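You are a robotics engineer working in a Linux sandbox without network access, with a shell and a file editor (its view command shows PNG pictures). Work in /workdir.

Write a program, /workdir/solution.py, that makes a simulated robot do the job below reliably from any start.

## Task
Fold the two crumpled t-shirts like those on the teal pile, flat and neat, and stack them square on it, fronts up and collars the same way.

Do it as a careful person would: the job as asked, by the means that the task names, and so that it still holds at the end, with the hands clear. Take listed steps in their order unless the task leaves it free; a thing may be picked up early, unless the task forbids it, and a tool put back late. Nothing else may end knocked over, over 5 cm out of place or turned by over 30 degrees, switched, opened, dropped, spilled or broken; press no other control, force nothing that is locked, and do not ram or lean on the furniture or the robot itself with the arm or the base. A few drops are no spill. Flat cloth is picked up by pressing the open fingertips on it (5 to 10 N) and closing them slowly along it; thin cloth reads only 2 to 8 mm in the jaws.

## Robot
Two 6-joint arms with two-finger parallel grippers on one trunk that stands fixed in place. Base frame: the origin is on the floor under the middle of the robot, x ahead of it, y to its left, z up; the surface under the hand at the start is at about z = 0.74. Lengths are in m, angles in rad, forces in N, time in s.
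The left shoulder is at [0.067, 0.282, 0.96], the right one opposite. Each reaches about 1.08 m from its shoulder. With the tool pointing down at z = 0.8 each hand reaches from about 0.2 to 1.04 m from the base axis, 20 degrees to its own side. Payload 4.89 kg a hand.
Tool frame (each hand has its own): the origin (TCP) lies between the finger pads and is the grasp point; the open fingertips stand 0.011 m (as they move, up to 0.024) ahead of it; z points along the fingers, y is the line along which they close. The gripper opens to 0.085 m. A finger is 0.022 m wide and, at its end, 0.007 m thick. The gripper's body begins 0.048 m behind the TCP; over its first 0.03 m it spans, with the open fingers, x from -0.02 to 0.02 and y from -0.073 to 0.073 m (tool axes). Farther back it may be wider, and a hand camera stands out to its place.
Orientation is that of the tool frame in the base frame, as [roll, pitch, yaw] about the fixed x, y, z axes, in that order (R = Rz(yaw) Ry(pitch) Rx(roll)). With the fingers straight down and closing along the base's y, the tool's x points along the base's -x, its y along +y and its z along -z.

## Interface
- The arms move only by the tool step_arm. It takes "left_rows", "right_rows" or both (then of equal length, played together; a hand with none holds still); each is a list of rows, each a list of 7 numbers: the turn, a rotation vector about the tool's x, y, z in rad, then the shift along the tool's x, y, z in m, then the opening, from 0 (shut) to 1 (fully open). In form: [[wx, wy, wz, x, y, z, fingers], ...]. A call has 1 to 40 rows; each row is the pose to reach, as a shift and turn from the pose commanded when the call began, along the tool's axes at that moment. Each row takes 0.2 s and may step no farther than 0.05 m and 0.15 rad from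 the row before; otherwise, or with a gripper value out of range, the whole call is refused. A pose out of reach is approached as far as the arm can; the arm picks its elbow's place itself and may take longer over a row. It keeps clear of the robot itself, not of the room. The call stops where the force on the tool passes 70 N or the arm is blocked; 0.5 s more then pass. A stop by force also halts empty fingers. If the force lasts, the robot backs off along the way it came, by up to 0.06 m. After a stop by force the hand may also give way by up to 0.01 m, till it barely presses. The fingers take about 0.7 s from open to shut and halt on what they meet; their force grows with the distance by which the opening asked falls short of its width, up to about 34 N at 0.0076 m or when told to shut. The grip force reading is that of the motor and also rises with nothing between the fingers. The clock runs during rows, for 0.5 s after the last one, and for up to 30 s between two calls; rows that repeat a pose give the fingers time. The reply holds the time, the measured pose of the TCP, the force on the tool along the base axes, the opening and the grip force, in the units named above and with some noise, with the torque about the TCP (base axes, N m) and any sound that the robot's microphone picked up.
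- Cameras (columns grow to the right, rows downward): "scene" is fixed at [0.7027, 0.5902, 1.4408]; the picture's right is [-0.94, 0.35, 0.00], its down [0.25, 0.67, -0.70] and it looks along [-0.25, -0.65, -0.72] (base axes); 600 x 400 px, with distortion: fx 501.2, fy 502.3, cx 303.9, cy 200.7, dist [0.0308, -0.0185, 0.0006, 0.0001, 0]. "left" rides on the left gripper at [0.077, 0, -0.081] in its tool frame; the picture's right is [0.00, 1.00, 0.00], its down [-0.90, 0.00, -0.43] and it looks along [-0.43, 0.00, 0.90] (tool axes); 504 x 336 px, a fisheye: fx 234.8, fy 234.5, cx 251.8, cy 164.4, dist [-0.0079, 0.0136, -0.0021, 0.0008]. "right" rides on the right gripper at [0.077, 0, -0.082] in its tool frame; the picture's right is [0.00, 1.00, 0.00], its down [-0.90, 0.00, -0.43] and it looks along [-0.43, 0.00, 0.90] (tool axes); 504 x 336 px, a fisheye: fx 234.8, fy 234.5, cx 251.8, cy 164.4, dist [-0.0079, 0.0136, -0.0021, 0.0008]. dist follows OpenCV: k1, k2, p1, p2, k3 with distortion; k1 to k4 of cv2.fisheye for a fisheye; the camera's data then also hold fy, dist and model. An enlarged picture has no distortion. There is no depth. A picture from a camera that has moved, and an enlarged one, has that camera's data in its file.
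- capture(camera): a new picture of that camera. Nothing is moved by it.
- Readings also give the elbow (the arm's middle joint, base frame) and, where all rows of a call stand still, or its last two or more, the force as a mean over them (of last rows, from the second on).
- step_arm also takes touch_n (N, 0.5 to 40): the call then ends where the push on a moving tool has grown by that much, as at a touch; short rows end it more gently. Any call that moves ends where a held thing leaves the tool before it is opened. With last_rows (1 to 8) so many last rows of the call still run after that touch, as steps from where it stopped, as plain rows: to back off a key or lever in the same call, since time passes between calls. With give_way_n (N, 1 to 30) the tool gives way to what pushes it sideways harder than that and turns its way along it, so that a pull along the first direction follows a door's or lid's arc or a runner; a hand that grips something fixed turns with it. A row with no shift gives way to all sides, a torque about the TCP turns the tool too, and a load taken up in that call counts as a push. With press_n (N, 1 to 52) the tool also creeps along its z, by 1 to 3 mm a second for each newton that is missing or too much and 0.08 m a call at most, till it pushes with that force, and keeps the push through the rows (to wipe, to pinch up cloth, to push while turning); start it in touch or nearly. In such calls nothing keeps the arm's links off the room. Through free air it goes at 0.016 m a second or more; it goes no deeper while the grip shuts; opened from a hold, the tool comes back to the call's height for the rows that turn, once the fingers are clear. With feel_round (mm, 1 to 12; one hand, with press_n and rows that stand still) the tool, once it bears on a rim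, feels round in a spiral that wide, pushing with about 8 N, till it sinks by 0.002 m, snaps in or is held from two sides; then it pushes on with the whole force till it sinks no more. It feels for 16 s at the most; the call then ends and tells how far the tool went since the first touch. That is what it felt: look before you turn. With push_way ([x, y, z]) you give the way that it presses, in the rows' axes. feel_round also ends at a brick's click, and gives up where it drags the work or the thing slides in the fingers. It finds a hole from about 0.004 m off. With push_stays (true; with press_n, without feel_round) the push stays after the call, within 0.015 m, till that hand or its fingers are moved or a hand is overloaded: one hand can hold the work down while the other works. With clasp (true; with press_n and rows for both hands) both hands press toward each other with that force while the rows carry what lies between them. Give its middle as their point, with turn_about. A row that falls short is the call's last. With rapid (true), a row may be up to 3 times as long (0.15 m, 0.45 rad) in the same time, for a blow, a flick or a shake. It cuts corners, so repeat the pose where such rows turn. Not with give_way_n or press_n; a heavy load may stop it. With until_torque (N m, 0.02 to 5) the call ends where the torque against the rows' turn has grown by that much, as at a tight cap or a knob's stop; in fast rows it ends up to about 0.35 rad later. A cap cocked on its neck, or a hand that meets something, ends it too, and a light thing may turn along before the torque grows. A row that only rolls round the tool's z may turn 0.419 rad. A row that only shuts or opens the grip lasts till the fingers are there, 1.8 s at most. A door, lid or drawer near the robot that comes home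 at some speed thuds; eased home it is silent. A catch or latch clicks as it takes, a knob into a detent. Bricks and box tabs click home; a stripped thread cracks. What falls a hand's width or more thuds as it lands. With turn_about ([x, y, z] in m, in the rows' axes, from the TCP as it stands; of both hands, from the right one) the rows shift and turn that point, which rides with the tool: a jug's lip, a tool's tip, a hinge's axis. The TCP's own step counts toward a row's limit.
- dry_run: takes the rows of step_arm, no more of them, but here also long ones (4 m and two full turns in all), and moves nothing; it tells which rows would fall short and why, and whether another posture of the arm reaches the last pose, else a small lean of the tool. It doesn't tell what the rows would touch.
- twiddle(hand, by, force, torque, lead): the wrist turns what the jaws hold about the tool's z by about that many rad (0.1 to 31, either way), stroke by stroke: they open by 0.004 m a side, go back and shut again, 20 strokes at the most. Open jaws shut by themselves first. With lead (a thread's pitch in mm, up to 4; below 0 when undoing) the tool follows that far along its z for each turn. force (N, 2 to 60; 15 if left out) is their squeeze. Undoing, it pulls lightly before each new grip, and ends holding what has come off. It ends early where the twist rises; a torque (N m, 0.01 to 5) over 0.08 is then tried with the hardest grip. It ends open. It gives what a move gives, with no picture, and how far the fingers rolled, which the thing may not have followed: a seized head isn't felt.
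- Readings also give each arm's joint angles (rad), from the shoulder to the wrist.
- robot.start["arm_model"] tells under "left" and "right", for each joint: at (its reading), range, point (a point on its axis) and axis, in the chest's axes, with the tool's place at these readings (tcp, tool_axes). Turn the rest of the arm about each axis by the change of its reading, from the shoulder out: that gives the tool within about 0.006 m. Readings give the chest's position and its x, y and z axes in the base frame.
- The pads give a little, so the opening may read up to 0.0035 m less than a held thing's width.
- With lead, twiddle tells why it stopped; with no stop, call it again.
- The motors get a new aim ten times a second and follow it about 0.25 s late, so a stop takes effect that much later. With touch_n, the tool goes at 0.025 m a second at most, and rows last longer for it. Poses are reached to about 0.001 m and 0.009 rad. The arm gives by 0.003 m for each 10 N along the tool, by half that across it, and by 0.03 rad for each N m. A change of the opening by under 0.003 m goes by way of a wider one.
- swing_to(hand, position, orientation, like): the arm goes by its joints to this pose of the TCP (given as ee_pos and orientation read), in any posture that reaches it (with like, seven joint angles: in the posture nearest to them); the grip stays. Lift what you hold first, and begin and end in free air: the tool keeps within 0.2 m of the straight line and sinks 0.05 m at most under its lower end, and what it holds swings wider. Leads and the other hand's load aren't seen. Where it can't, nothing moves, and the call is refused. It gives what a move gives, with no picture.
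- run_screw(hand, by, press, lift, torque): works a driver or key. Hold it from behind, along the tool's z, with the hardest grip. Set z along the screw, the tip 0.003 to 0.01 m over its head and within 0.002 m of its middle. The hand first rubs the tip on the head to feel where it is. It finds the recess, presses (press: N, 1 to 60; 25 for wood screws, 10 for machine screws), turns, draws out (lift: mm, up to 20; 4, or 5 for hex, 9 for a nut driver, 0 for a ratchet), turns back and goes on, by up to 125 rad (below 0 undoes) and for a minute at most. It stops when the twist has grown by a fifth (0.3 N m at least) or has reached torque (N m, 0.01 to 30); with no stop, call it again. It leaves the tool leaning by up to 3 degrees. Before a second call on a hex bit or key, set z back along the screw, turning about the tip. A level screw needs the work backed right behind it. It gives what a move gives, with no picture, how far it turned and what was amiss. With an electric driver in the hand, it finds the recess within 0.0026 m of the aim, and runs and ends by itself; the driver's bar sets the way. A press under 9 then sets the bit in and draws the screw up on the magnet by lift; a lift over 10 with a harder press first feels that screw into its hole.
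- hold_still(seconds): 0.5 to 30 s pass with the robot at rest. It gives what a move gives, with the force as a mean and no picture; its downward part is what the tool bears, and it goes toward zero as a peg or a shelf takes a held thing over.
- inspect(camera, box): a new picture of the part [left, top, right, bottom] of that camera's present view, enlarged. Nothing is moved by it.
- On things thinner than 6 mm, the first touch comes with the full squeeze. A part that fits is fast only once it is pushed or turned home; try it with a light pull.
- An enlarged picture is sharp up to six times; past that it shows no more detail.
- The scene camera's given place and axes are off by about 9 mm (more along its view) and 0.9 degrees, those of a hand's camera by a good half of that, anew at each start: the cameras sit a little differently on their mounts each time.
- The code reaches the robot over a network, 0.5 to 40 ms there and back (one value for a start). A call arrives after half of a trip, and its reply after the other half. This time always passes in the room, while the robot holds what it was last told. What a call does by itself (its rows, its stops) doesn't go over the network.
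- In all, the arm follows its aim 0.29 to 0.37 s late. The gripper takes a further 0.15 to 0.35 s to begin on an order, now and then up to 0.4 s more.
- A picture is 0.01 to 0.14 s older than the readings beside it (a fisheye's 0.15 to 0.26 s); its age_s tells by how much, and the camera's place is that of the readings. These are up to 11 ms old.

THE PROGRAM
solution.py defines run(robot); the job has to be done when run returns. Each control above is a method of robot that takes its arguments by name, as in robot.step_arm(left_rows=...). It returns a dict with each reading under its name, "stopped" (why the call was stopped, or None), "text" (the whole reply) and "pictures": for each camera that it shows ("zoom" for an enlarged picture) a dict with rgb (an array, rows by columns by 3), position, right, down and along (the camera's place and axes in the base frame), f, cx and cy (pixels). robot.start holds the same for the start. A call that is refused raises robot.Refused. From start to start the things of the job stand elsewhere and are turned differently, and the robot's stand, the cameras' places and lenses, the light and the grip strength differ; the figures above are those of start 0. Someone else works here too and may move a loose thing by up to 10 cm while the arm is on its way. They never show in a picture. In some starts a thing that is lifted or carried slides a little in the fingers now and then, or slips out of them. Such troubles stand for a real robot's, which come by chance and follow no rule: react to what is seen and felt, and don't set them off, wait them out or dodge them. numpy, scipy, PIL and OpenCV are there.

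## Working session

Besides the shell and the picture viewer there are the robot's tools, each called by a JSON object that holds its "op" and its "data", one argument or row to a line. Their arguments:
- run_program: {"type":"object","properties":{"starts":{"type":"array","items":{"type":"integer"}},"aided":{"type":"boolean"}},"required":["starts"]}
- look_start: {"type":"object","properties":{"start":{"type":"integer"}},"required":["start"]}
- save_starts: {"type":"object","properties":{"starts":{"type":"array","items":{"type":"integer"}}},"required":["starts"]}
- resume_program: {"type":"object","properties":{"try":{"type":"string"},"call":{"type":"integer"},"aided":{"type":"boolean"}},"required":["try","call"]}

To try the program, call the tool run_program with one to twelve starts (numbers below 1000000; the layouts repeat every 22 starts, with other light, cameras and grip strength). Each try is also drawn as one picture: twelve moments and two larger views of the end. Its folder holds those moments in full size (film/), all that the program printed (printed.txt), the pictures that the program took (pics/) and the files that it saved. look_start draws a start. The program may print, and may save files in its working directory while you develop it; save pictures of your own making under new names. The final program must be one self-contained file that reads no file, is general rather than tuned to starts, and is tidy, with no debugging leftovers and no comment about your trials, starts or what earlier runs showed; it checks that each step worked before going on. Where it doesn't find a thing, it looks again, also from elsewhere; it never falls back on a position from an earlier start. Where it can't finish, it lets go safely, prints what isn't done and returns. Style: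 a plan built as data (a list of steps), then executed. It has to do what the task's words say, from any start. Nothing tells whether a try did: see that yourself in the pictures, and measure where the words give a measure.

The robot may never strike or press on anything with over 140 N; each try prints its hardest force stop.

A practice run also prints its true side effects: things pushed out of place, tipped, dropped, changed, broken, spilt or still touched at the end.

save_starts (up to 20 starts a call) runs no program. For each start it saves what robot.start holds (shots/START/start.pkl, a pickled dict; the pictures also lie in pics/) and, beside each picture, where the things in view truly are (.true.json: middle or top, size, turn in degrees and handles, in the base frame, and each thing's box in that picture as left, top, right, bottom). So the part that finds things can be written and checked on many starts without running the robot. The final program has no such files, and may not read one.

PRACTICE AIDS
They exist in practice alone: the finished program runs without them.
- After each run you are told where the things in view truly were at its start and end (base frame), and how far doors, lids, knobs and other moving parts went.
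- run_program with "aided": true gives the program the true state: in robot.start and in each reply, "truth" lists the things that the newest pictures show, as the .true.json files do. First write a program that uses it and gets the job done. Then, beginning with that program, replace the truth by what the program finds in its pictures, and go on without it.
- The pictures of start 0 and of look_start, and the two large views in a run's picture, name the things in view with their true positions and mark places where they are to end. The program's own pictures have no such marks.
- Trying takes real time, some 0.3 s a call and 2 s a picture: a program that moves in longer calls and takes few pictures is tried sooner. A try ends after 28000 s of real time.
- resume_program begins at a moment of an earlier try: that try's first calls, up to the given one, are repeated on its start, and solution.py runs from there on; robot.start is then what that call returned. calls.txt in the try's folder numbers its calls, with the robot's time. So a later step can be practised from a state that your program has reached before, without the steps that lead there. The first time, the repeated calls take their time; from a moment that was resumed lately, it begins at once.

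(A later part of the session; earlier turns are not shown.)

```bash
cd /workdir; cat solution.py | head -700
```

```text
"""Folds two crumpled t-shirts and stacks them on the teal pile.

Each shirt is worked open till it lies flat on its front, folded at both sides and in half, and laid on the pile
front up. All is seen with the hand cameras, as outlines on the table. Every step begins with a look that checks
the step before; where that one did not hold, the shirt is laid flat anew.
"""
from collections import namedtuple
from itertools import takewhile

import cv2
import numpy as np
from scipy.ndimage import map_coordinates
from scipy.optimize import least_squares
from scipy.spatial.transform import Rotation

HANDS = ("left", "right")
SIDE = {"left": 1, "right": -1}
OTHER = {"left": "right", "right": "left"}
TABLE_Z = 0.74
X, Y = np.array([1.0, 0.0]), np.array([0.0, 1.0])


class Setback(Exception):
    """A move did not work; its step can be tried again."""


class Undone(Setback):
    """The shirt does not lie as the steps so far should have left it."""


def unit(v):
    v = np.asarray(v, float)
    return v / (np.linalg.norm(v) + 1e-12)


def perp(v):
    """v turned a quarter to the left."""
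    return np.array([-v[1], v[0]])


def heading(v):
    return float(np.degrees(np.arctan2(v[1], v[0])))


def direction(degrees):
    return np.array([np.cos(np.radians(degrees)), np.sin(np.radians(degrees))])


def wrap(degrees, period=360):
    return (degrees + period / 2) % period - period / 2


def dist(a, b):
    return float(np.linalg.norm(np.subtract(a, b)))


def over(xy, height):
    """The point that high over the table."""
    return np.array([xy[0], xy[1], TABLE_Z + height])


def turn(axis, degrees):
    return cv2.Rodrigues(unit(axis) * np.radians(degrees))[0]


def polyline(points, spacing=0.006):
    """Evenly spaced points along the line through the given ones."""
    points = np.asarray(points, float)
    run = np.r_[0, np.cumsum(np.linalg.norm(np.diff(points, axis=0), axis=1))]
    at = np.linspace(0, run[-1], max(2, int(round(run[-1] / spacing)) + 1))
    return np.c_[np.interp(at, run, points[:, 0]), np.interp(at, run, points[:, 1])]


ARM_BASE = {"left": np.array([0.06, 0.42]), "right": np.array([0.06, -0.42])}
TIP = 0.024  # places of a hand are those of its shut fingertips, this far ahead of the TCP
SHOULDER_Z, ARM_OFFSET, WRIST_LINK, TOOL_LINK = 0.96, 0.133, 0.1, 0.242 + TIP
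ARM_FOLDED, ARM_STRETCHED = 0.175, 0.795  # from the shoulder to the wrist
MOST_LEAN = 38  # degrees; with more the wrist comes near the table
FAST, BRISK, SLOW = 0.135, 0.09, 0.045  # m a row
JAWS = 0.085


def pointing_down(yaw=0.0, pitch=0.0, roll=0.0):
    """The tool's axes; with yaw 0 the fingers close along y and the camera faces away from the robot."""
    return turn((0, 0, 1), yaw) @ turn((0, 1, 0), -pitch) @ turn((1, 0, 0), roll) @ np.diag([-1.0, 1.0, -1.0])


def arm_plane(hand, xy):
    """Heading (degrees) of the arm that reaches xy, and how far out along it xy lies."""
    d = np.asarray(xy[:2]) - ARM_BASE[hand]
    r = max(np.linalg.norm(d), ARM_OFFSET + 0.01)
    return heading(d) + SIDE[hand] * np.degrees(np.arcsin(ARM_OFFSET / r)), np.sqrt(r * r - ARM_OFFSET ** 2)


def out_of_reach(hand, p, axes):
    """1 for a pose that is too far, -1 for one that is too near, else 0."""
    wrist = p - TOOL_LINK * axes[:, 2]
    way, out = arm_plane(hand, wrist)
    link = WRIST_LINK * unit([-axes[2, 2], axes[:2, 2] @ direction(way)])
    length = np.hypot(out - link[0], wrist[2] - link[1] - SHOULDER_Z)
    return 1 if length > ARM_STRETCHED else -1 if length < ARM_FOLDED or out < ARM_OFFSET else 0


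def leaning(hand, p, axes, degrees):
    """The axes with the fingers leant outward, away from the arm's base."""
    return turn((*-perp(direction(arm_plane(hand, p)[0])), 0), degrees) @ axes


def lean_needed(hand, p, axes=pointing_down()):
    """By how many degrees the fingers have to lean outward (below zero: inward) to reach p."""
    sign = out_of_reach(hand, p, axes)
    low, high = 0.0, 80.0 * sign
    for _ in range(9 * abs(sign)):
        mid = (low + high) / 2
        low, high = (mid, high) if out_of_reach(hand, p, leaning(hand, p, axes, mid)) == sign else (low, mid)
    return high


def reaching(hand, p, axes):
    """The tool's axes nearest to the given ones with which the hand reaches p."""
    return leaning(hand, p, axes, lean_needed(hand, p, axes))


def level_pitch(hand, p, yaw, roll=0):
    """The pitch that does most of the leaning, for a pitch leaves the two fingertips level."""
    return min(range(-35, 36, 5), key=lambda a: 6 * abs(lean_needed(hand, p, pointing_down(yaw, a, roll))) + abs(a))


def clearance(places):
    """The gap, seen from above, between the middle lines of the two arms with their hands at these places."""
    lines = []
    for hand, xy in places.items():
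        way = direction(arm_plane(hand, xy)[0])
        wrist = xy[:2] - WRIST_LINK * way
        lines.append(polyline([xy[:2], wrist, wrist + SIDE[hand] * ARM_OFFSET * perp(way), ARM_BASE[hand]], 0.02))
    return np.linalg.norm(lines[0][:, None] - lines[1], axis=2).min()


def workable(places):
    """Whether the hands get down to these places on the table."""
    return all(abs(lean_needed(h, over(xy, 0))) <= MOST_LEAN for h, xy in places.items())


def handiest(xy):
    return min(HANDS, key=lambda h: dist(xy, ARM_BASE[h]))


class Aim:
    """Where a hand is to go and how wide it is to open; what is None stays. The tool leans where it must to reach."""

    def __init__(self, p=None, yaw=None, pitch=None, roll=None, width=None):
        self.p, self.angles, self.width = p, (yaw, pitch, roll), width

    def angles_after(self, before):
        return np.array([old if new is None else new for old, new in zip(before, self.angles)], float)


class Arms:
    """Turns aims in the base frame into rows for step_arm."""

    def __init__(self, robot):
        self.robot, self.reading = robot, robot.start
        self.width = {h: self.opening(h) for h in HANDS}
        self.angles = {h: np.array([wrap(heading(self.axes(h)[:2, 1]) - 90), 0, 0]) for h in HANDS}

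    def place(self, hand):
        return self.reading[hand + "_ee_pos"] + TIP * self.axes(hand)[:, 2]

    def axes(self, hand):
        return Rotation.from_euler("xyz", self.reading[hand + "_orientation"]).as_matrix()

    def yaw(self, hand):
        return self.angles[hand][0]

    def opening(self, hand):
        return self.reading[hand + "_opening"]

    def move(self, *legs, step=FAST, hold=0, **options):
        """Runs through the legs, each a dict of aims by hand, with "step" or "rows" if it has its own pace."""
        if max(leg.get("step", step) for leg in legs) > SLOW:
            options["rapid"] = True
        tracks, self.angles = self._tracks(legs, step, 0.42 if "rapid" in options else 0.14)
        tracks = {h: t + t[-1:] * hold for h, t in tracks.items()}
        for first in range(0, max(map(len, tracks.values())), 40):
            part = {h: t[first:first + 40] for h, t in tracks.items()}
            self.reading = self.robot.step_arm(**self._rows(part), **options)
            self.width.update({h: t[-1][2] for h, t in part.items()})
            if self.reading["stopped"]:
                break
        return self.reading["stopped"]

    def have_room(self, *legs):
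        """Whether the arms could run through the legs without meeting; nothing moves."""
        tracks = {h: t[::-1 - len(t) // 40][::-1] for h, t in self._tracks(legs, SLOW, 0.42)[0].items()}
        return "would meet" not in self.robot.dry_run(**self._rows(tracks))["text"]

    def _tracks(self, legs, step, turn_a_row):
        """The poses, row by row, of the hands that the legs name, and the angles that they end with."""
        hands = [h for h in HANDS if any(h in leg for leg in legs)]
        tracks, angles = {h: [(self.place(h), self.axes(h), self.width[h])] for h in hands}, dict(self.angles)
        for leg in legs:
            aims, pace = {h: leg.get(h, Aim()) for h in hands}, leg.get("step", step)
            least = [int(dist(tracks[h][-1][0], aim.p) / pace) for h, aim in aims.items() if aim.p is not None]
            for count in range(max([leg.get("rows", 1)] + least), 200):
                pieces = {h: self._piece(h, tracks[h][-1], angles[h], aim, count) for h, aim in aims.items()}
                if all(self._within(tracks[h][-1:] + pieces[h], pace, turn_a_row) for h in hands):
                    break
            for h, aim in aims.items():
                tracks[h] += pieces[h]
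                angles[h] = aim.angles_after(angles[h])
        return {h: t[1:] for h, t in tracks.items()}, angles

    @staticmethod
    def _piece(hand, start, angles0, aim, count):
        """So many poses from start to the aim."""
        p0, axes0, width0 = start
        p1 = p0 if aim.p is None else np.asarray(aim.p, float)
        width1 = width0 if aim.width is None else aim.width
        angles1 = aim.angles_after(angles0)

        def plain(share):
            return reaching(hand, p0 + share * (p1 - p0), pointing_down(*(angles0 + share * (angles1 - angles0))))

        off = Rotation.from_matrix(plain(0).T @ axes0).as_rotvec()
        fading = aim.p is not None or aim.angles != (None, None, None)
        return [(p0 + s * (p1 - p0), plain(s) @ Rotation.from_rotvec(off * (1 - s * fading)).as_matrix(),
                 width0 + s * (width1 - width0)) for s in np.arange(1, count + 1) / count]

    @staticmethod
    def _within(track, shift, angle):
        return all(dist(a[0], b[0]) <= shift + 1e-6 and np.trace(a[1].T @ b[1]) >= 1 + 2 * np.cos(angle)
                   for a, b in zip(track, track[1:]))

    def _rows(self, tracks):
        rows = {}
        for hand, track in tracks.items():
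            tcp, axes0 = self.reading[hand + "_ee_pos"], self.axes(hand)
            rows[hand + "_rows"] = [[*Rotation.from_matrix(axes0.T @ axes).as_rotvec().tolist(),
                                     *(axes0.T @ (p - TIP * axes[:, 2] - tcp)).tolist(),
                                     float(np.clip(width / JAWS, 0, 1))] for p, axes, width in track]
        return rows

# ---------------------------------------------------------------- pictures

MAP_X, MAP_Y, MAP_SIZE, PIXEL = 1.3, 1.1, (600, 1050), 0.002  # the top view: its far left corner, rows and columns


def to_world(pixels):
    pixels = np.asarray(pixels, float)
    return np.stack([MAP_X - pixels[..., 1] * PIXEL, MAP_Y - pixels[..., 0] * PIXEL], -1)


def to_map(xy):
    xy = np.asarray(xy, float)
    return np.stack([(MAP_Y - xy[..., 1]) / PIXEL, (MAP_X - xy[..., 0]) / PIXEL], -1)


def points_of(mask):
    """The places on the table of a mask's pixels."""
    return to_world(np.argwhere(mask)[:, ::-1])


MAP_POINTS = points_of(np.ones(MAP_SIZE)).reshape(*MAP_SIZE, 2)


def blur(image, sigma):
    return cv2.GaussianBlur(image.astype(np.float32), (0, 0), sigma)


def morph(mask, operation, size):
    kernel = cv2.getStructuringElement(cv2.MORPH_ELLIPSE, (size, size))
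    return cv2.morphologyEx(mask.astype(np.uint8), operation, kernel) > 0


class View:
    """A hand camera's picture; mount is the shift and turn by which the camera sits off its given place."""

    def __init__(self, hand, picture, mount=np.zeros(6)):
        self.hand, self.picture, self.rgb = hand, picture, np.ascontiguousarray(picture["rgb"])
        given = Rotation.from_matrix(np.array([picture[k] for k in ("right", "down", "along")]).T).as_matrix()
        self.origin = np.asarray(picture["position"], float) + given @ mount[:3]
        self.axes = given @ Rotation.from_rotvec(mount[3:]).as_matrix()
        self._grids = {}

    def project(self, points):
        q = (points - self.origin) @ self.axes
        r = np.hypot(q[..., 0], q[..., 1]) + 1e-12
        angle = np.arctan2(r, q[..., 2])
        scale = angle * np.polyval([*self.picture["dist"][::-1], 1], angle * angle) / r
        return (self.picture["cx"] + self.picture["f"] * q[..., 0] * scale,
                self.picture["cy"] + self.picture["fy"] * q[..., 1] * scale)

    def from_above(self, image, height=0.0):
        """The image laid on the level plane that high over the table."""
        if height not in self._grids:
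            u, v = self.project(np.dstack([MAP_POINTS, np.full(MAP_SIZE, TABLE_Z + height)]))
            self._grids[height] = u.astype(np.float32), v.astype(np.float32)
        return cv2.remap(image, *self._grids[height], cv2.INTER_LINEAR)

    def clear(self, height=0.0):
        """The part of the top view that neither the lens's rim nor the open fingers hide."""
        v, u = np.mgrid[:self.rgb.shape[0], :self.rgb.shape[1]]
        u, v = np.abs(u - self.picture["cx"]) / self.picture["f"], (v - self.picture["cy"]) / self.picture["f"]
        free = (np.hypot(u, v) < 1.04) & (v < 0.56) & ~((v > 0.13) & (u > 0.29) & (u < 0.5 + 1.2 * v))
        return self.from_above(free.astype(np.float32), height) > 0.99

    def balanced(self):
        """The picture with the table's colour as white."""
        rgb = self.rgb.astype(np.float32) + 2
        top = rgb.max(2)
        pale = (top >= np.percentile(top, 55)) & (rgb.min(2) > 0.5 * top)
        return rgb / np.median(rgb[pale], 0)

    def cloth(self, colour, height=0.004):
        """The top view's mask of cloth of that colour, without its print."""
        r, g, b = cv2.split(self.from_above(self.balanced(), height) + 0.01)
        if colour == "orange":
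            mask = (r > 1.33 * g) & (r > 1.75 * b)
        elif colour == "green":
            mask = (g > 1.12 * r) & (g > 1.38 * b)
        else:
            mask = (g > 1.4 * r) & (b > 1.35 * r)
        return morph(mask & (np.maximum(r, g) > 0.08), cv2.MORPH_OPEN, 3)


def find_mounts(views):
    """How each hand's camera sits: the mounts with which the rays to the same spots of cloth meet best."""
    height = 0.035
    origins, axes = np.array([v.origin for v in views]), np.array([v.axes for v in views])
    owner = np.array([HANDS.index(v.hand) for v in views])
    mounts = np.zeros((2, 6))
    for loss in ("soft_l1", "cauchy"):
        placed = [View(v.hand, v.picture, mounts[k]) for v, k in zip(views, owner)]
        textures = [_texture(v, height) for v in placed]
        pairs, rays = [], []
        for i, j in zip(*np.tril_indices(len(views), -1)):
            if dist(origins[i], origins[j]) < 0.45:
                spots = _track(textures[i], textures[j])
                pairs += [(i, j)] * len(spots[0])
                rays.append(np.stack([(np.c_[to_world(s), np.full(len(s), TABLE_Z + height)] - placed[k].origin)
                                      @ placed[k].axes for s, k in zip(spots, (i, j))], 1))
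        if len(pairs) < 40:
            break
        pairs, rays = np.array(pairs), np.concatenate(rays)

        def gaps(flat):
            m = flat.reshape(2, 6)
            turned = axes @ Rotation.from_rotvec(m[owner, 3:]).as_matrix()
            shifted = origins + np.einsum("nij,nj->ni", axes, m[owner, :3])
            lines = np.einsum("nkij,nkj->nki", turned[pairs], rays)
< truncated lines 351-387 >
...      self.area = len(self.points) * PIXEL ** 2
        self.whole = bool(view.clear(height)[morph(self.mask, cv2.MORPH_DILATE, 5)].all())
        outer, inner = (cv2.distanceTransform(m.astype(np.uint8), cv2.DIST_L2, 0) for m in (~self.mask, self.mask))
        self._distance = blur(np.where(self.mask, 0.5 - inner, outer - 0.5), 0.8) * PIXEL

    def outside(self, xy):
        """How far these points lie outside the outline; below zero within it."""
        pixels = to_map(xy)
        return map_coordinates(self._distance, [pixels[..., 1].ravel(), pixels[..., 0].ravel()], float, 1,
                               mode="nearest").reshape(pixels.shape[:-1])

    def covers(self, xy):
        return self.outside(xy) < 0

    def innermost(self):
        return self.points[self.outside(self.points).argmin()]

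    def tip(self, way):
        """The outermost point in that direction, and the way from it into the cloth."""
        out = self.outline @ way
        point = self.outline[out > out.max() - 0.003].mean(0)
        return point, self.inward(point)

    def inward(self, point, radius=0.045):
        return unit(self.points[np.linalg.norm(self.points - point, axis=1) < radius].mean(0) - point)

    def ends(self):
        """The two points farthest apart."""
        hull = self.outline[cv2.convexHull(self.outline.astype(np.float32), returnPoints=False)[:, 0]]
        apart = np.linalg.norm(hull[:, None] - hull, axis=2)
        i, j = np.unravel_index(apart.argmax(), apart.shape)
        return hull[i], hull[j]


def find_shape(view, colour, table=None, height=0.004):
    """The largest piece of cloth of that colour (on the table, once that is known), or None."""
    mask = view.cloth(colour, height)
    if table is not None:
        mask &= table.holds(MAP_POINTS, -0.06)
    contour = largest_contour(morph(mask, cv2.MORPH_CLOSE, 5))
    if contour is None or cv2.contourArea(contour) * PIXEL ** 2 < 0.006:
        return None
    return Shape(view, colour, contour, height)


def largest_contour(mask):
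    contours = cv2.findContours(mask.astype(np.uint8), cv2.RETR_EXTERNAL, cv2.CHAIN_APPROX_NONE)[0]
    return max(contours, key=cv2.contourArea, default=None)


class Table:
    """The table's near, far and left edge, found as long straight lines round the things that lie on it."""

    def __init__(self, views, things):
        greys = np.array([np.where(morph(v.clear(), cv2.MORPH_ERODE, 9),
                                   np.log(blur(v.from_above(v.balanced()).mean(2), 1.2) + 0.03), np.nan)
                          for v in views])
        low, high = np.min(things, 0), np.max(things, 0)
        self.near = self._edge(greys, 0, low[0] - 0.42, low[0] - 0.06, low[1] + 0.15, high[1] + 0.3, True)
        self.far = self._edge(greys, 0, max(high[0] + 0.06, self.near + 0.5), self.near + 0.95,
                              low[1], high[1] + 0.3, False)
        self.left = self._edge(greys, 1, high[1] + 0.2, min(high[1] + 0.9, MAP_Y - 0.02),
                               self.near + 0.03, self.near + 0.4, False)

    @staticmethod
    def _edge(greys, axis, start, end, side0, side1, last):
        greys = greys if axis == 0 else greys.transpose(0, 2, 1)
        along, across = (MAP_X, MAP_Y) if axis == 0 else (MAP_Y, MAP_X)
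        band = greys[:, :, int((across - side1) / PIXEL):int((across - side0) / PIXEL)]
        steps = np.ma.masked_invalid(band[:, 4:] - band[:, :-4]).transpose(1, 0, 2).reshape(band.shape[1] - 4, -1)
        strength = np.abs(np.ma.median(steps, axis=1).filled(0)) * (steps.count(1) > 60)
        places = along - (np.arange(len(strength)) + 2) * PIXEL
        strength[(places < start) | (places > end)] = 0
        strong = np.flatnonzero(strength >= min(0.5 * strength.max(), 0.15))
        first = strong[0] if last else strong[-1]
        window = np.arange(max(first - 5, 0), min(first + 6, len(strength)))
        return float(places[window[strength[window].argmax()]])

    def holds(self, xy, margin=0.0):
        xy = np.asarray(xy)
        return (xy[..., 0] > self.near + margin) & (xy[..., 0] < self.far - margin) & (xy[..., 1] < self.left - margin)


# ---------------------------------------------------------------- the shirt

# Half of a flat shirt's outline: across from the middle, and up from the line between the collar's tips.
NECK = np.array([(0.0, -0.012), (0.03, -0.009), (0.049, 0.0), (0.056, -0.007)])
SHOULDER, CUFF_TOP, CUFF_LOW = np.array([0.135, -0.047]), np.array([0.235, -0.128]), np.array([0.175, -0.192])
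ARMPIT, HALF_WIDTH, LENGTH = np.array([0.152, -0.182]), 0.151, 0.424
HALF_FOLDED, FOLDED_LENGTH, PILE_HEIGHT, THICKNESS = 0.09, 0.222, 0.042, 0.024  # those of the shirts on the pile
PILE_MIDDLE = 0.118  # below its collar
FIRST_FOLD = 0.206  # below the collar; the pinch that lifts the folded shirt draws its fold on to FOLDED_LENGTH


def side_fold(up, stacked):
    """How far from the middle the sides are folded, that far up, with so many shirts stacked before.

    Laid on the pile, a shirt spreads, most at the hem; it must not spread beyond what bears it."""
    return 0.0835 + 0.018 * up - 0.005 * stacked


def both_sides(points):
    points = np.asarray(points, float)
    return np.vstack([points[::-1] * (-1, 1), points])


def grid(across, up, spacing=0.01):
    return np.stack(np.meshgrid(np.arange(*across, spacing), np.arange(*up, spacing)), -1).reshape(-1, 2)


class Frame:
    """A shirt's own axes on the table: the origin between the collar's tips, up from the hem to the collar."""

    def __init__(self, origin, up, misfit=0.0):
        self.origin, self.up, self.misfit = np.asarray(origin, float), unit(up), misfit
        self.across = perp(self.up)

    def world(self, own):
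        return self.origin + np.asarray(own, float) @ np.array([self.across, self.up])

    def own(self, xy):
        return (np.asarray(xy) - self.origin) @ np.array([self.across, self.up]).T


def fit_frame(shape, line, frame, softness=0.003):
    """Shifts and turns the frame till the line, given in it, lies on the outline."""
    def gaps(pose):
        return shape.outside(Frame(pose[:2], direction(pose[2])).world(line))

    best = least_squares(gaps, [*frame.origin, heading(frame.up)], loss="soft_l1", f_scale=softness,
                         x_scale=[0.01, 0.01, 3], max_nfev=30)
    return Frame(best.x[:2], direction(best.x[2]), float(np.sqrt(np.mean(best.fun ** 2))))


def find_collars(shape):
    """Frames in which the outline runs like a neck between two shoulders, the best first."""
    ring = polyline(np.vstack([shape.outline, shape.outline[:1]]), 0.004)
    chord = np.roll(ring, -14, 0) - np.roll(ring, 14, 0)
    middles = (np.roll(ring, -14, 0) + np.roll(ring, 14, 0)) / 2
    chest = grid((-0.09, 0.091), (-0.17, -0.04), 0.02)
    found = []
    for droop in (-0.008, 0.005, 0.02):
        line = polyline(both_sides([*NECK, SHOULDER - (0.005, droop)]), 0.005)
        rough = []
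        for middle, along in zip(middles, chord):
            for frame in (Frame(middle, way * perp(along)) for way in (1, -1)):
                if shape.covers(frame.world([(0, -0.08), (0, 0.03)])).tolist() == [True, False]:
                    frame.misfit = shape.outside(frame.world(line)).std()
                    rough.append(frame)
        for frame in _apart(rough)[:3]:
            frame = fit_frame(shape, line, frame)
            notch = shape.outside(frame.world(both_sides(NECK[:3])))
            frame.misfit += 0.02 * (1 - shape.covers(frame.world(chest)).mean()) + 0.5 * np.abs(notch).mean()
            found.append(frame)
    return _apart(found)


def _apart(frames):
    kept = []
    for frame in sorted(frames, key=lambda f: f.misfit):
        if all(dist(frame.origin, other.origin) > 0.03 for other in kept):
            kept.append(frame)
    return kept


def pale_mask(shape):
    """What is pale in the top view, and not of the shirt's colour."""
    view = shape.view
    return ~view.cloth(shape.colour, shape.height) & (view.from_above(view.balanced(), shape.height).min(2) > 0.35)


def print_spots(shape):
    """The points of the print that show."""
    return points_of(morph(shape.mask, cv2.MORPH_ERODE, 5) & pale_mask(shape))


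def front_up(shape, frame=None, top=0.07):
    """Whether the print shows on the chest, from top down; without a frame, whether it shows at all."""
    spots = print_spots(shape)
    if frame:
        across, up = frame.own(spots).T
        spots = spots[(np.abs(across) < 0.08) & (-0.25 < up) & (up < -top)]
    return len(spots) * PIXEL ** 2 > 0.00016


def edge_along(shape, start, way, most=0.3):
    """Where a walk from start, inside the cloth, leaves it."""
    steps = start + np.arange(0, most, 0.001)[:, None] * way
    return steps[np.argmax(np.r_[shape.outside(steps)[:-1] > 0, True])]


Edge = namedtuple("Edge", "run inward")  # a stretch of the outline, and the way from it into the cloth


def straight_edges(shape, shortest, longest):
    """The straight stretches of the outline that lie between two outer corners."""
    ring = polyline(np.vstack([shape.outline, shape.outline[:1]]), 0.003)[:-1]
    bulge = shape.covers(ring[:, None] + 0.02 * direction(np.arange(0, 360, 10)).T).mean(1)
    bulge = (np.roll(bulge, 1) + 2 * bulge + np.roll(bulge, -1)) / 4
    corners = [i for i in range(len(ring)) if bulge[i] < 0.37 and bulge[i] <= np.roll(bulge, 6 - i)[:13].min()]
    edges = []
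    for i in corners:
        for j in corners:
            run = np.roll(ring, -i, 0)[:(j - i) % len(ring) + 1]
            if shortest < dist(ring[i], ring[j]) < longest and len(run) * 0.003 < 1.25 * dist(ring[i], ring[j]):
                inward = perp(unit(run[-12] - run[11]))
                inward *= 1 if shape.covers(run[len(run) // 2] + 0.01 * inward) else -1
                if np.ptp(run[11:-11] @ inward) < 0.014:
                    edges.append(Edge(run, inward))
    return edges


def stitching(shape, run, inward):
    """How much darker than the cloth beside it a line just inside that edge is."""
    depths = np.arange(0.004, 0.0241, 0.001)
    edge = run[10:-10]
    edge = cv2.blur(edge, (1, 7), borderType=cv2.BORDER_REFLECT)[3:-3]
    points = edge[:, None] + depths[:, None] * inward
    u, v = shape.view.project(np.dstack([points, np.full(points.shape[:2], TABLE_Z + shape.height)]))
    grey = np.log(map_coordinates(shape.view.rgb[..., :2].mean(2) + 3.0, [v, u], order=3, mode="nearest"))
    dip = np.median(np.minimum(grey[:, :-10], grey[:, 10:]) - grey[:, 5:-5], 0)
    return float(dip.max())


def find_hem(shape, crease=None):
    """The edge that is most like a hem and the shirt's frame by it, if any; one facing the way crease is a fold."""
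    best, best_score = (None, None), -0.15
    for edge in straight_edges(shape, 0.255, 0.33):
        if crease is None or edge.inward @ crease > -0.9:
            start = Frame((edge.run[0] + edge.run[-1]) / 2 + LENGTH * edge.inward, edge.inward)
            frame = fit_frame(shape, body_line(), start)
            score = stitching(shape, *edge) - 8 * min(frame.misfit, 0.02)
            if score > best_score:
                best, best_score = (edge, frame), score
    return best


def body_line(left=HALF_WIDTH, right=HALF_WIDTH, top=0.22, length=LENGTH):
    """The lower edge, and the sides up to top; they are that far from the middle."""
    sides = [polyline([(u, -top), (u, 0.02 - length)]) for u in (left, -right)]
    return np.vstack([*sides, polyline([(left - 0.02, -length), (0.02 - right, -length)])])


def folded_line(area):
    """The outline of a shirt on the pile; a little narrower for one of less area."""
    half = np.clip(area / (1.8 * FOLDED_LENGTH), 0.9 * HALF_FOLDED, HALF_FOLDED)
    return np.vstack([polyline(both_sides([*NECK, (half, -0.035)])), body_line(half, half, 0.035, FOLDED_LENGTH)])


def with_print(shape):
    """The outline of a folded shirt, closed where its print runs out to the edge: that bay is deeper than the neck."""
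    hull = cv2.fillConvexPoly(np.zeros(MAP_SIZE, np.uint8), cv2.convexHull(largest_contour(shape.mask)), 1) > 0
    bays = cv2.connectedComponents((hull & ~shape.mask).astype(np.uint8), connectivity=4)[1]
    deep = np.isin(bays, bays[morph(hull, cv2.MORPH_ERODE, 27) & ~shape.mask])
    return Shape(shape.view, shape.colour, largest_contour(shape.mask | deep), shape.height)


def fit_folded(shape, ups):
    """The frame of a folded shirt whose collar points about one of these ways (degrees)."""
    starts = [Frame(shape.centre + PILE_MIDDLE * direction(up), direction(up)) for up in ups]
    return min((fit_frame(shape, folded_line(shape.area), start) for start in starts), key=lambda frame: frame.misfit)


def fit_pile(shape):
    """The frame of the pile's top shirt, whose print lies away from the collar."""
    spots = print_spots(shape)
    return fit_folded(shape, [heading(shape.centre - spots.mean(0))] if len(spots) > 300 else range(0, 360, 45))


def beyond_folded(frame, xy):
    """How far these points lie outside the box of the folded shirt in that frame."""
    return (np.abs(frame.own(xy) + (0, FOLDED_LENGTH / 2)) - (HALF_FOLDED, FOLDED_LENGTH / 2)).max(-1)


def sleeve_cover(shape, frame, side):
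    """How much of that sleeve's place is covered."""
    corners = np.array([SHOULDER, CUFF_TOP, CUFF_LOW, ARMPIT], np.float32)
    around = grid((0.15, 0.24), (-0.2, -0.04), 0.005)
    inside = [p for p in around if cv2.pointPolygonTest(corners, p.tolist(), False) > 0]
    return float(shape.covers(frame.world(np.array(inside) * (side, 1))).mean())


# ---------------------------------------------------------------- looking, pinching, laying down

CAMERA_IN_TOOL, CAMERA_TILT = np.array([0.077, 0.0, -0.081 - TIP]), 25.5
SURVEY_POSES = [((0.55, 0.30, 1.2), (0, -8, 0)), ((0.62, 0.22, 1.03), (-80, -20, 0)), ((0.46, 0.25, 0.98), (0, 20, 0)),
                ((0.62, 0.33, 1.1), (60, -30, 0)), ((0.59, 0.32, 1.08), (0, -20, -30))]  # the left hand's; mirrored
COLOURS = ("green", "orange")
HELD = 0.0015  # the jaws read more than this with cloth in them
WALL_GAP = 0.11  # what a hand with its camera, or a wrist, takes up
NEAREST_WRIST = 0.21  # ahead of the robot's middle
TIME_LIMIT = 1500
SIDE_BY_SIDE = {"left": -90, "right": 90}  # the yaws with which the hands get nearest to each other


class Pinch:
    """A place to pinch: the fingers close along `across` from that width, while the hand shifts by sweep."""

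    def __init__(self, xy, inward, across, width, sweep, height=0.0):
        self.xy, self.inward, self.across, self.width, self.sweep = xy, inward, across, width, sweep
        self.height = height

    @property
    def end(self):
        return self.xy + self.sweep

    def deeper(self):
        return Pinch(self.xy + 0.009 * self.inward, self.inward, self.across, self.width + 0.004, self.sweep,
                     self.height)


def corner_pinch(point, inward, inset=0.022, height=0.0):
    """Gathers a ridge that runs into the corner."""
    across = perp(inward)
```

```bash
cd /workdir; sed -n 700,1060p solution.py
```

```text
    across = perp(inward)
    return Pinch(point + inset * inward - 0.005 * across, inward, across, 0.042, 0.01 * across, height)


def edge_pinch(point, inward, depth=0.026, gap=0.008, height=0.0):
    """One finger stays on the cloth, that far from its edge; the other sweeps the edge up to it."""
    width = depth + gap
    return Pinch(point + (depth - width / 2) * inward, inward, inward, width, width / 2 * inward, height)


def by_side(pinches):
    return dict(zip(HANDS, sorted(pinches, key=lambda p: -p.xy[1])))


def abreast(hands, centre, across, width, height, **angles):
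    """Aims for one hand at centre or for both, width apart; across leads from the right hand to the left."""
    return {h: Aim(over(centre + SIDE[h] * width / 2 * across, height), **{k: a[h] for k, a in angles.items()})
            for h in hands}


class Cell:
    """The robot at the table: what it knows of it, and the moves that all steps share."""

    def __init__(self, robot):
        self.robot, self.arms = robot, Arms(robot)
        self.mounts = {h: np.zeros(6) for h in HANDS}
        self.table = self.pile = self.middle = self.last_look = None
        self.home = None  # the pile's frame before it was slid away
        self.places = {}  # by colour
        self.stacked = []  # for each shirt laid on the pile: its colour, and the pile's two ends in its own axes

    def out_of_time(self):
        return self.arms.reading["time"] > TIME_LIMIT

    def capture(self, hand):
        return View(hand, self.robot.capture(camera=hand)["pictures"][hand], self.mounts[hand])

    def survey(self):
        """Finds the cameras' mounts, the pile, the shirts and the table, and picks the middle of the work."""
        self.mounts = {h: np.zeros(6) for h in HANDS}
        views = [View(h, self.robot.start["pictures"][h]) for h in HANDS]
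        for shift in ((0, 0, 0), (0.1, 0.2, 0.05), (-0.1, 0.1, 0.1)):
            for place, (yaw, pitch, roll) in SURVEY_POSES:
                self.arms.move({h: Aim(np.add(place, shift) * (1, SIDE[h], 1), SIDE[h] * yaw, pitch, SIDE[h] * roll,
                                       JAWS) for h in HANDS}, hold=2)
                views += [self.capture(h) for h in HANDS]
            mounts = find_mounts(views[-12:])
            placed = [View(v.hand, v.picture, mounts[v.hand]) for v in views[-10:]]
            found = {c: [s for s in (find_shape(v, c, None, 0.03) for v in placed[:6]) if s]
                     for c in ("teal", *COLOURS)}
            if all(found.values()):
                break
        else:
            raise Setback("the pile and the two shirts are not all to be seen")
        best = {c: max(shapes, key=lambda s: (s.whole, -dist(s.centre, s.view.origin[:2])))
                for c, shapes in found.items()}
        self.mounts, self.places = mounts, {c: shape.centre for c, shape in best.items()}
        self.table = table = Table(placed, list(self.places.values()))
        self.pile = fit_pile(with_print(best["teal"]))
        self.middle = np.array([np.clip(0.56, table.near + 0.245, table.far - 0.38),
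                                np.clip(0.0, self.places["teal"][1] + 0.395, table.left - 0.58)])

    def top(self):
        """The pile's height."""
        return PILE_HEIGHT + THICKNESS * len(self.stacked)

    def top_colour(self):
        return self.stacked[-1][0] if self.stacked else "teal"

    def free(self, xy):
        """Whether this point is on the table, clear of the pile, and leaves a hand room before the wall."""
        return self.table.holds(xy, 0.008) and xy[0] < self.table.far - WALL_GAP \
            and beyond_folded(self.pile, xy) > 0.045

    def can_pinch(self, pinches, gap=0.118):
        places = {h: p.xy for h, p in pinches.items()}
        apart = len(places) < 2 or clearance(places) > gap
        return apart and workable(places) and all(map(self.free, places.values()))

    def resting(self, hand):
        y = self.middle[1] + SIDE[hand] * 0.42 if self.table else SIDE[hand] * 0.42
        return Aim((0.45, y, 1.1), 0, 0, 0)

    def alone(self, hand, aim):
        """A leg for that hand, with the other one out of its way."""
        return {hand: aim, OTHER[hand]: self.resting(OTHER[hand])}

    @staticmethod
    def viewpoint(hand, xy, height):
        """From that high, as nearly straight above xy as the hand reaches."""
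        for back in np.arange(0.0, 0.6, 0.03):
            origin = over(xy - back * unit(xy - ARM_BASE[hand]), height)
            pitch = np.degrees(np.arctan2(xy[0] - origin[0], height)) + 13 - CAMERA_TILT
            place = origin - pointing_down(0, pitch) @ CAMERA_IN_TOOL
            if out_of_reach(hand, place, pointing_down(0, pitch)) <= 0:
                break
        return Aim(place, 0, pitch, 0, JAWS)

    def look(self, colour, height=0.56, level=0.004):
        """The outline of that shirt, at that level; looks again, also from elsewhere, till all of it is in view."""
        if self.last_look and self.last_look[:3] == (colour, level, self.arms.reading["time"]):
            return self.last_look[3]
        spots = [self.places[colour]] + [self.middle + [0.08, y] for y in (0.0, 0.4, -0.4)]
        shape = None
        for attempt in range(6):
            xy = np.minimum(shape.centre if shape else spots[attempt % len(spots)], (self.table.far - WALL_GAP, 1.0))
            eye = handiest(xy)
            aim = self.viewpoint(eye, xy, height + 0.04 * min(attempt, 3))
            self.arms.move(self.alone(eye, aim), hold=2)
            if dist(self.arms.place(eye), aim.p) > 0.1:  # the arms are in each other's way
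                self.let_go(HANDS)
                self.arms.move(self.alone(eye, aim), hold=2)
            shape = find_shape(self.capture(eye), colour, self.table, level)
            if shape and (shape.whole or attempt >= 2):
                self.places[colour] = shape.centre
                self.last_look = colour, level, self.arms.reading["time"], shape
                return shape
        raise Setback(f"the {colour} shirt is not to be seen")

    def trailing(self, ends, way, degrees):
        """The rolls with which the fingertips trail behind hands that go that way, if their wrists have room."""
        xs = [xy[0] for xy in ends.values()]
        room = self.table.far - WALL_GAP + 0.02 - max(xs) if way[0] > 0 else min(xs) - NEAREST_WRIST
        degrees = min(degrees, np.degrees(np.arcsin(np.clip(room / (TOOL_LINK * abs(way[0]) + 1e-6), 0, 1))))
        return {h: -degrees * float(way @ direction(self.arms.yaw(h) + 90)) for h in ends}

    def pinch(self, pinches, wishes=None, pitches=None):
        """Presses the open fingertips on the cloth and closes them along it; an empty hand tries again farther in.

        Each hand takes the yaw nearer to its wish. Gives the places that the hands hold."""
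        arms, pinches = self.arms, dict(pinches)
        if not workable({h: p.xy for h, p in pinches.items()}) or \
                max(p.xy[0] for p in pinches.values()) > self.table.far - WALL_GAP:
            raise Setback("a place to pinch is out of reach")
        wishes = wishes or {h: arm_plane(h, p.xy)[0] for h, p in pinches.items()}
        yaws = {h: wishes[h] + wrap(heading(p.across) - 90 - wishes[h], 180) for h, p in pinches.items()}
        pitches = pitches or {h: level_pitch(h, over(p.xy, p.height), yaws[h]) for h, p in pinches.items()}
        near = min(pinches, key=lambda h: pinches[h].xy[0])
        if np.ptp(list(yaws.values())) < 20:  # of hands that face the same way, the near one leans off the far one
            pitches[near] = max(pitches.values(), key=abs)
        above = {h: Aim(over(pinches[h].xy, pinches[h].height + 0.11), yaws[h], pitches[h], 0, pinches[h].width)
                 if h in pinches else self.resting(h) for h in HANDS}
        approach, gap = [above], above["left"].p[1] - above["right"].p[1]
        if gap < 0.1:  # where their ways cross, the near hand waits for the far one
            waiting = Aim(above[near].p + np.r_[0, SIDE[near] * (0.25 - gap), 0.08], *above[near].angles)
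            approach.insert(0, {**above, near: waiting})
        floor = {h: p.height + 0.011 * abs(np.sin(np.radians(pitches[h]))) for h, p in pinches.items()}
        empty = dict(pinches)
        for force in (7, 9, 10):
            arms.move(*approach, {"step": 0.06, **{h: Aim(over(p.xy, floor[h] + 0.015)) for h, p in empty.items()}},
                      {h: Aim(over(p.xy, floor[h] + 0.004)) for h, p in empty.items()}, hold=1)
            if any(dist(arms.place(h), over(p.xy, floor[h])) > 0.03 for h, p in empty.items()):
                raise Setback("a hand did not get to the cloth")
            arms.move({"rows": 3, **{h: Aim(over(p.xy, floor[h] + 0.002)) for h, p in empty.items()}},
                      {"rows": 5, **{h: Aim(over(p.end, floor[h] + 0.005), width=0.0) for h, p in empty.items()}},
                      step=SLOW, hold=2, press_n=force)
            empty = {h: p.deeper() for h, p in empty.items() if arms.opening(h) < HELD}
            if not empty:
                return {h: p.end for h, p in pinches.items()}
            pinches.update(empty)
            lifted = {h: Aim(over(p.xy, floor[h] + 0.035), width=p.width) for h, p in empty.items()}
            approach = [{"rows": 4, **lifted}]
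        raise Setback(f"the {' and the '.join(empty)} hand got no cloth")

    def holding(self):
        return [h for h in HANDS if self.arms.width[h] == 0 and self.arms.opening(h) >= HELD]

    def carry(self, *legs, **options):
        """A move with cloth in the hands that it names."""
        stopped = self.arms.move(*legs, **options)
        if any(h in leg and h not in self.holding() for leg in legs for h in HANDS):
            raise Setback("the cloth has slipped from a hand")
        if stopped and "touch_n" not in options and \
                any(dist(self.arms.place(h), legs[-1][h].p) > 0.025 for h in HANDS if h in legs[-1]):
            raise Setback(stopped)

    def parting(self, ends, width, away):
        """The legs that open the hands at these aims and lift them off the cloth, aslant toward away."""
        def lifted(shift, height, righting):
            aims = {}
            for h, end in ends.items():
                roll = end.angles[2]
                trails = roll * (away @ direction(self.arms.yaw(h) + 90)) <= 0
                aims[h] = Aim(end.p + np.r_[shift * away, height], roll=roll * (1 - righting * trails), width=width)
            return aims

        return [{"rows": 2, **lifted(0, 0.004, 0)}, {"rows": 2, **lifted(0, 0.004, 0)},
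                {"rows": 2, **lifted(1, 0.025, 0.3)}, {"step": BRISK, **lifted(1.2, 0.11, 1)}]

    def let_go(self, hands, width=0.042, away=0 * X):
        """Opens the hands and lifts them; straight up if they are blocked on the way aslant."""
        for shift in (away, 0 * X):
            ends = {h: Aim(self.arms.place(h), roll=self.arms.angles[h][2]) for h in hands}
            if not self.arms.move(*self.parting(ends, width, shift)):
                break

    def roomy(self, routes, width, away):
        """The first of these lists of legs that leaves the arms room, also to let go at its end."""
        for legs in routes:
            beyond = {h: Aim(aim.p + np.r_[0.6 * away, 0]) for h, aim in legs[-1].items()}
            if self.arms.have_room(*legs, beyond, *self.parting(legs[-1], width, away)):
                break
        return legs

    def empty_hands(self):
        """Puts down over the middle what hangs from the hands, and opens them."""
        arms, self.last_look = self.arms, None
        high = [h for h in self.holding() if arms.place(h)[2] > TABLE_Z + 0.16]
        if high:
            idle = {h: self.resting(h) for h in HANDS if h not in high}
            arms.move({**idle, **{h: Aim(over(arms.place(h), 0.45), pitch=0, roll=0) for h in high}},
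                      abreast(high, self.middle + 0.2 * X, Y, 0.3 * (len(high) - 1), 0.45),
                      abreast(high, self.middle - 0.15 * X, Y, 0.3 * (len(high) - 1), 0.04), step=BRISK)
        low = [h for h in HANDS if arms.width[h] == 0 or arms.place(h)[2] < TABLE_Z + 0.1]
        if low:
            self.let_go(low)

    def lay_line(self, hand):
        """Lets the shirt hang from one hand and draws it out along the table; gives the way that it was drawn."""
        way = SIDE[hand] * Y
        centre = np.maximum(self.middle, (0, self.pile.origin[1] + 0.42))
        start, end = centre - 0.2 * way, centre + 0.23 * way
        here = self.arms.place(hand)[:2]
        past_pile = beyond_folded(self.pile, here) < 0.06
        self.carry({hand: Aim(over(here, 0.5) if past_pile else over((here + start) / 2, 0.38))},
                   {hand: Aim(over(start - 0.05 * way, 0.55), arm_plane(hand, self.middle)[0], 0)},
                   {"rows": 2, hand: Aim()}, {"step": BRISK, hand: Aim(over(start, 0.44))},
                   {"step": BRISK, hand: Aim(over(end - 0.05 * way, 0.045))},
                   {"step": SLOW, hand: Aim(over(end, 0.016))}, step=0.12)
        self.let_go([hand])
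        return way

    def spread(self, pinches, most, drop, way, span, tilt):
        """Hangs the shirt from both hands, pulls it taut (no wider than most) and lays it down, drawing it that way.

        drop is its length below the hands; span is where, along way, they begin and end. Gives way back."""
        arms = self.arms
        swing = wrap(90 - heading(pinches["left"].xy - pinches["right"].xy))
        held = self.pinch(pinches, {h: -SIDE[h] * 40 - swing / 2 for h in HANDS})
        line, width = unit(held["left"] - held["right"]), dist(*held.values()) - 0.01
        self.carry(abreast(HANDS, sum(held.values()) / 2, line, width, 0.18),
                   abreast(HANDS, self.middle, Y, width, drop + 0.06, yaw={h: arms.yaw(h) + swing for h in HANDS},
                           pitch=dict.fromkeys(HANDS, 0)), step=0.11)
        self.carry(abreast(HANDS, self.middle, Y, max(most, width + 0.004), drop + 0.06), step=SLOW, touch_n=2.2)
        width = dist(arms.place("left"), arms.place("right")) - 0.006
        start, end = (self.middle + s * way for s in span)
        self.carry(abreast(HANDS, start, Y, width, drop + 0.025), {"rows": 2, "left": Aim()},
                   {"step": 0.07, **abreast(HANDS, end - 0.04 * way, Y, width, 0.036,
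                                            roll=self.trailing(dict.fromkeys(HANDS, end), way, tilt))},
                   {"step": SLOW, **abreast(HANDS, end, Y, width, 0.012)}, step=BRISK)
        self.let_go(HANDS, *((0.03, 0.03 * way) if tilt else ()))
        return way

    def fold(self, pinches, point, way, wishes, level, rise):
        """Carries the pinched places to their mirror images, that high, in the line through point across way.

        Cloth that slips late still falls folded, so it is the next look that tells whether this has worked."""
        held = self.pinch(pinches, wishes)
        radii = {h: (point - xy) @ way for h, xy in held.items()}
        pitches = {h: self.arms.angles[h][1] for h in held}
        shares = np.linspace(0, 1, 3 + int(np.pi * max(radii.values()) / 0.04))[1:]

        def route(tilt, near_righting):
            righting = {h: near_righting if held[h][0] < held[OTHER[h]][0] else 1 for h in held}
            rolls = self.trailing({h: held[h] + 2 * radii[h] * way for h in held}, way, tilt)
            return [{h: Aim(over(held[h] + r * (1 - np.cos(np.pi * s)) * way,
                                 rise * r * np.sin(np.pi * s) + level * s + 0.004 * (1 - s)),
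                            pitch=pitches[h] * (1 - righting[h] * s), roll=rolls[h] * max(0, 2 * s - 1))
                     for h, r in radii.items()} for s in shares]

        routes = [route(30, 1), route(30, 0.5), route(15, 1), route(15, 0)]
        self.arms.move(*self.roomy(routes, 0.024, 0.02 * way), step=SLOW)
        self.let_go(HANDS, 0.024, 0.02 * way)

# ---------------------------------------------------------------- working a shirt open

class Shirt:
    """One of the two shirts: its frame once it lies flat, and the moves that have been tried to get it so."""

    def __init__(self):
        self.colour = self.frame = None
        self.moves = []
        self.drawn = None  # the way that the last move drew it

    def streak(self, name):
        """How many of the last moves in a row were of that kind."""
        return len(list(takewhile(name.__eq__, reversed(self.moves))))


def look_around(cell, first, second):
    """The shirt nearer to the pile comes first."""
    cell.survey()
    first.colour, second.colour = sorted(COLOURS, key=lambda colour: cell.places[colour][1])


def put_aside(cell, shirt):
    """Takes the heap to the table's left end."""
    spot = np.array([cell.table.near + 0.3, cell.table.left - 0.14])
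    shape = cell.look(shirt.colour, level=0.03)
    heap = shape.centre if shape.outside(shape.centre) < -0.03 else shape.innermost()
    if heap[1] < spot[1] - 0.08:
        cell.arms.move(cell.alone("left", Aim(over(heap, 0.17), arm_plane("left", heap)[0], 0, 0, 0.042)),
                       {"step": SLOW, "left": Aim(over(heap, 0.025))}, {"left": Aim(width=0.0)})
        if not cell.holding():
            cell.pinch({"left": corner_pinch(heap, X, 0, 0.005)})
        cell.carry(*[{"left": Aim(over(xy, height))} for xy, height in ((heap, 0.28), (spot, 0.28), (spot, 0.06))],
                   step=0.11)
        cell.let_go(["left"], 0.07)
        cell.places[shirt.colour] = spot


def flatten(cell, shirt):
    """Takes the best hold that the outline offers, again and again, till the shirt lies flat on its front."""
    if cell.home:
        slide_pile(cell, cell.home)
    while not cell.out_of_time():
        shape = cell.look(shirt.colour)
        drawn, shirt.drawn = shirt.drawn, None
        by_tips = drawn is not None and shirt.streak("ends") > 0
        hem, frame = find_hem(shape, drawn if by_tips else None) if shape.area > 0.06 or by_tips else (None, None)
        collar = next(iter(find_collars(shape)), None) if shape.area > 0.06 else None
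        if shirt.moves and frame and collar and lies_flat(cell, shape, frame, collar, shirt.moves.count("hem")):
            shirt.frame, shirt.moves = frame, []
            return
        holds = good_holds(shirt, shape, hem, frame, collar, drawn) if "line" in (["line"] + shirt.moves)[-8:] else []
        name, lay = next(((name, lay) for name, lay in holds if cell.can_pinch(lay.pinches)), ("line", None))
        shirt.moves.append(name)
        shirt.drawn = cell.spread(*lay) if lay else draw_out(cell, shirt, shape, drawn)
        cell.places[shirt.colour] = cell.middle
    raise Setback("the time is up")


def lies_flat(cell, shape, frame, collar, tries):
    """Whether the shirt is ready to be folded; many tries make it less strict."""
    slack = np.clip((tries - 1) / 4, 0, 1)
    askew, short = np.abs(frame.own(collar.origin))
    return (frame.misfit < 0.0075 and collar.misfit < 0.0035 + 0.002 * slack
            and askew < 0.015 + 0.008 * slack and short < 0.024
            and min(sleeve_cover(shape, frame, side) for side in (1, -1)) > 0.42 - 0.15 * slack
            and abs(wrap(heading(frame.up), 180)) < 15 and not front_up(shape, frame)
            and all(cell.can_pinch(side_pinches(shape, frame, side), 0) for side in (1, -1)))


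Lay = namedtuple("Lay", "pinches most drop way span tilt")  # the arguments of Cell.spread


def good_holds(shirt, shape, hem, frame, collar, drawn):
    """The two-handed holds worth trying, the best first. A hold at the hem leaves the body flattest."""
    if hem:
        tops = [frame.own(edge_along(shape, frame.world((u, -0.2)), frame.up))[1] for u in (-0.11, 0.11)]
        upright = min(tops) > -0.065 and frame.misfit < 0.009
        tucked = min(sleeve_cover(shape, frame, side) for side in (1, -1)) < 0.42 and not front_up(shape, frame)
        if upright and shirt.streak("hem") >= (1 if tucked else 2):
            yield from by_shoulders(shape, frame)
        if shirt.streak("hem") < 3:
            showing = front_up(shape, frame, 0.135) if frame.misfit < 0.012 else front_up(shape)
            yield "hem", by_hem(shape, hem, showing)
    if collar and collar.misfit < (0.0045 if shape.area < 0.11 else 0.006) and shirt.streak("shoulders") < 2:
        yield from by_shoulders(shape, collar)
    if drawn is None:
        return
```

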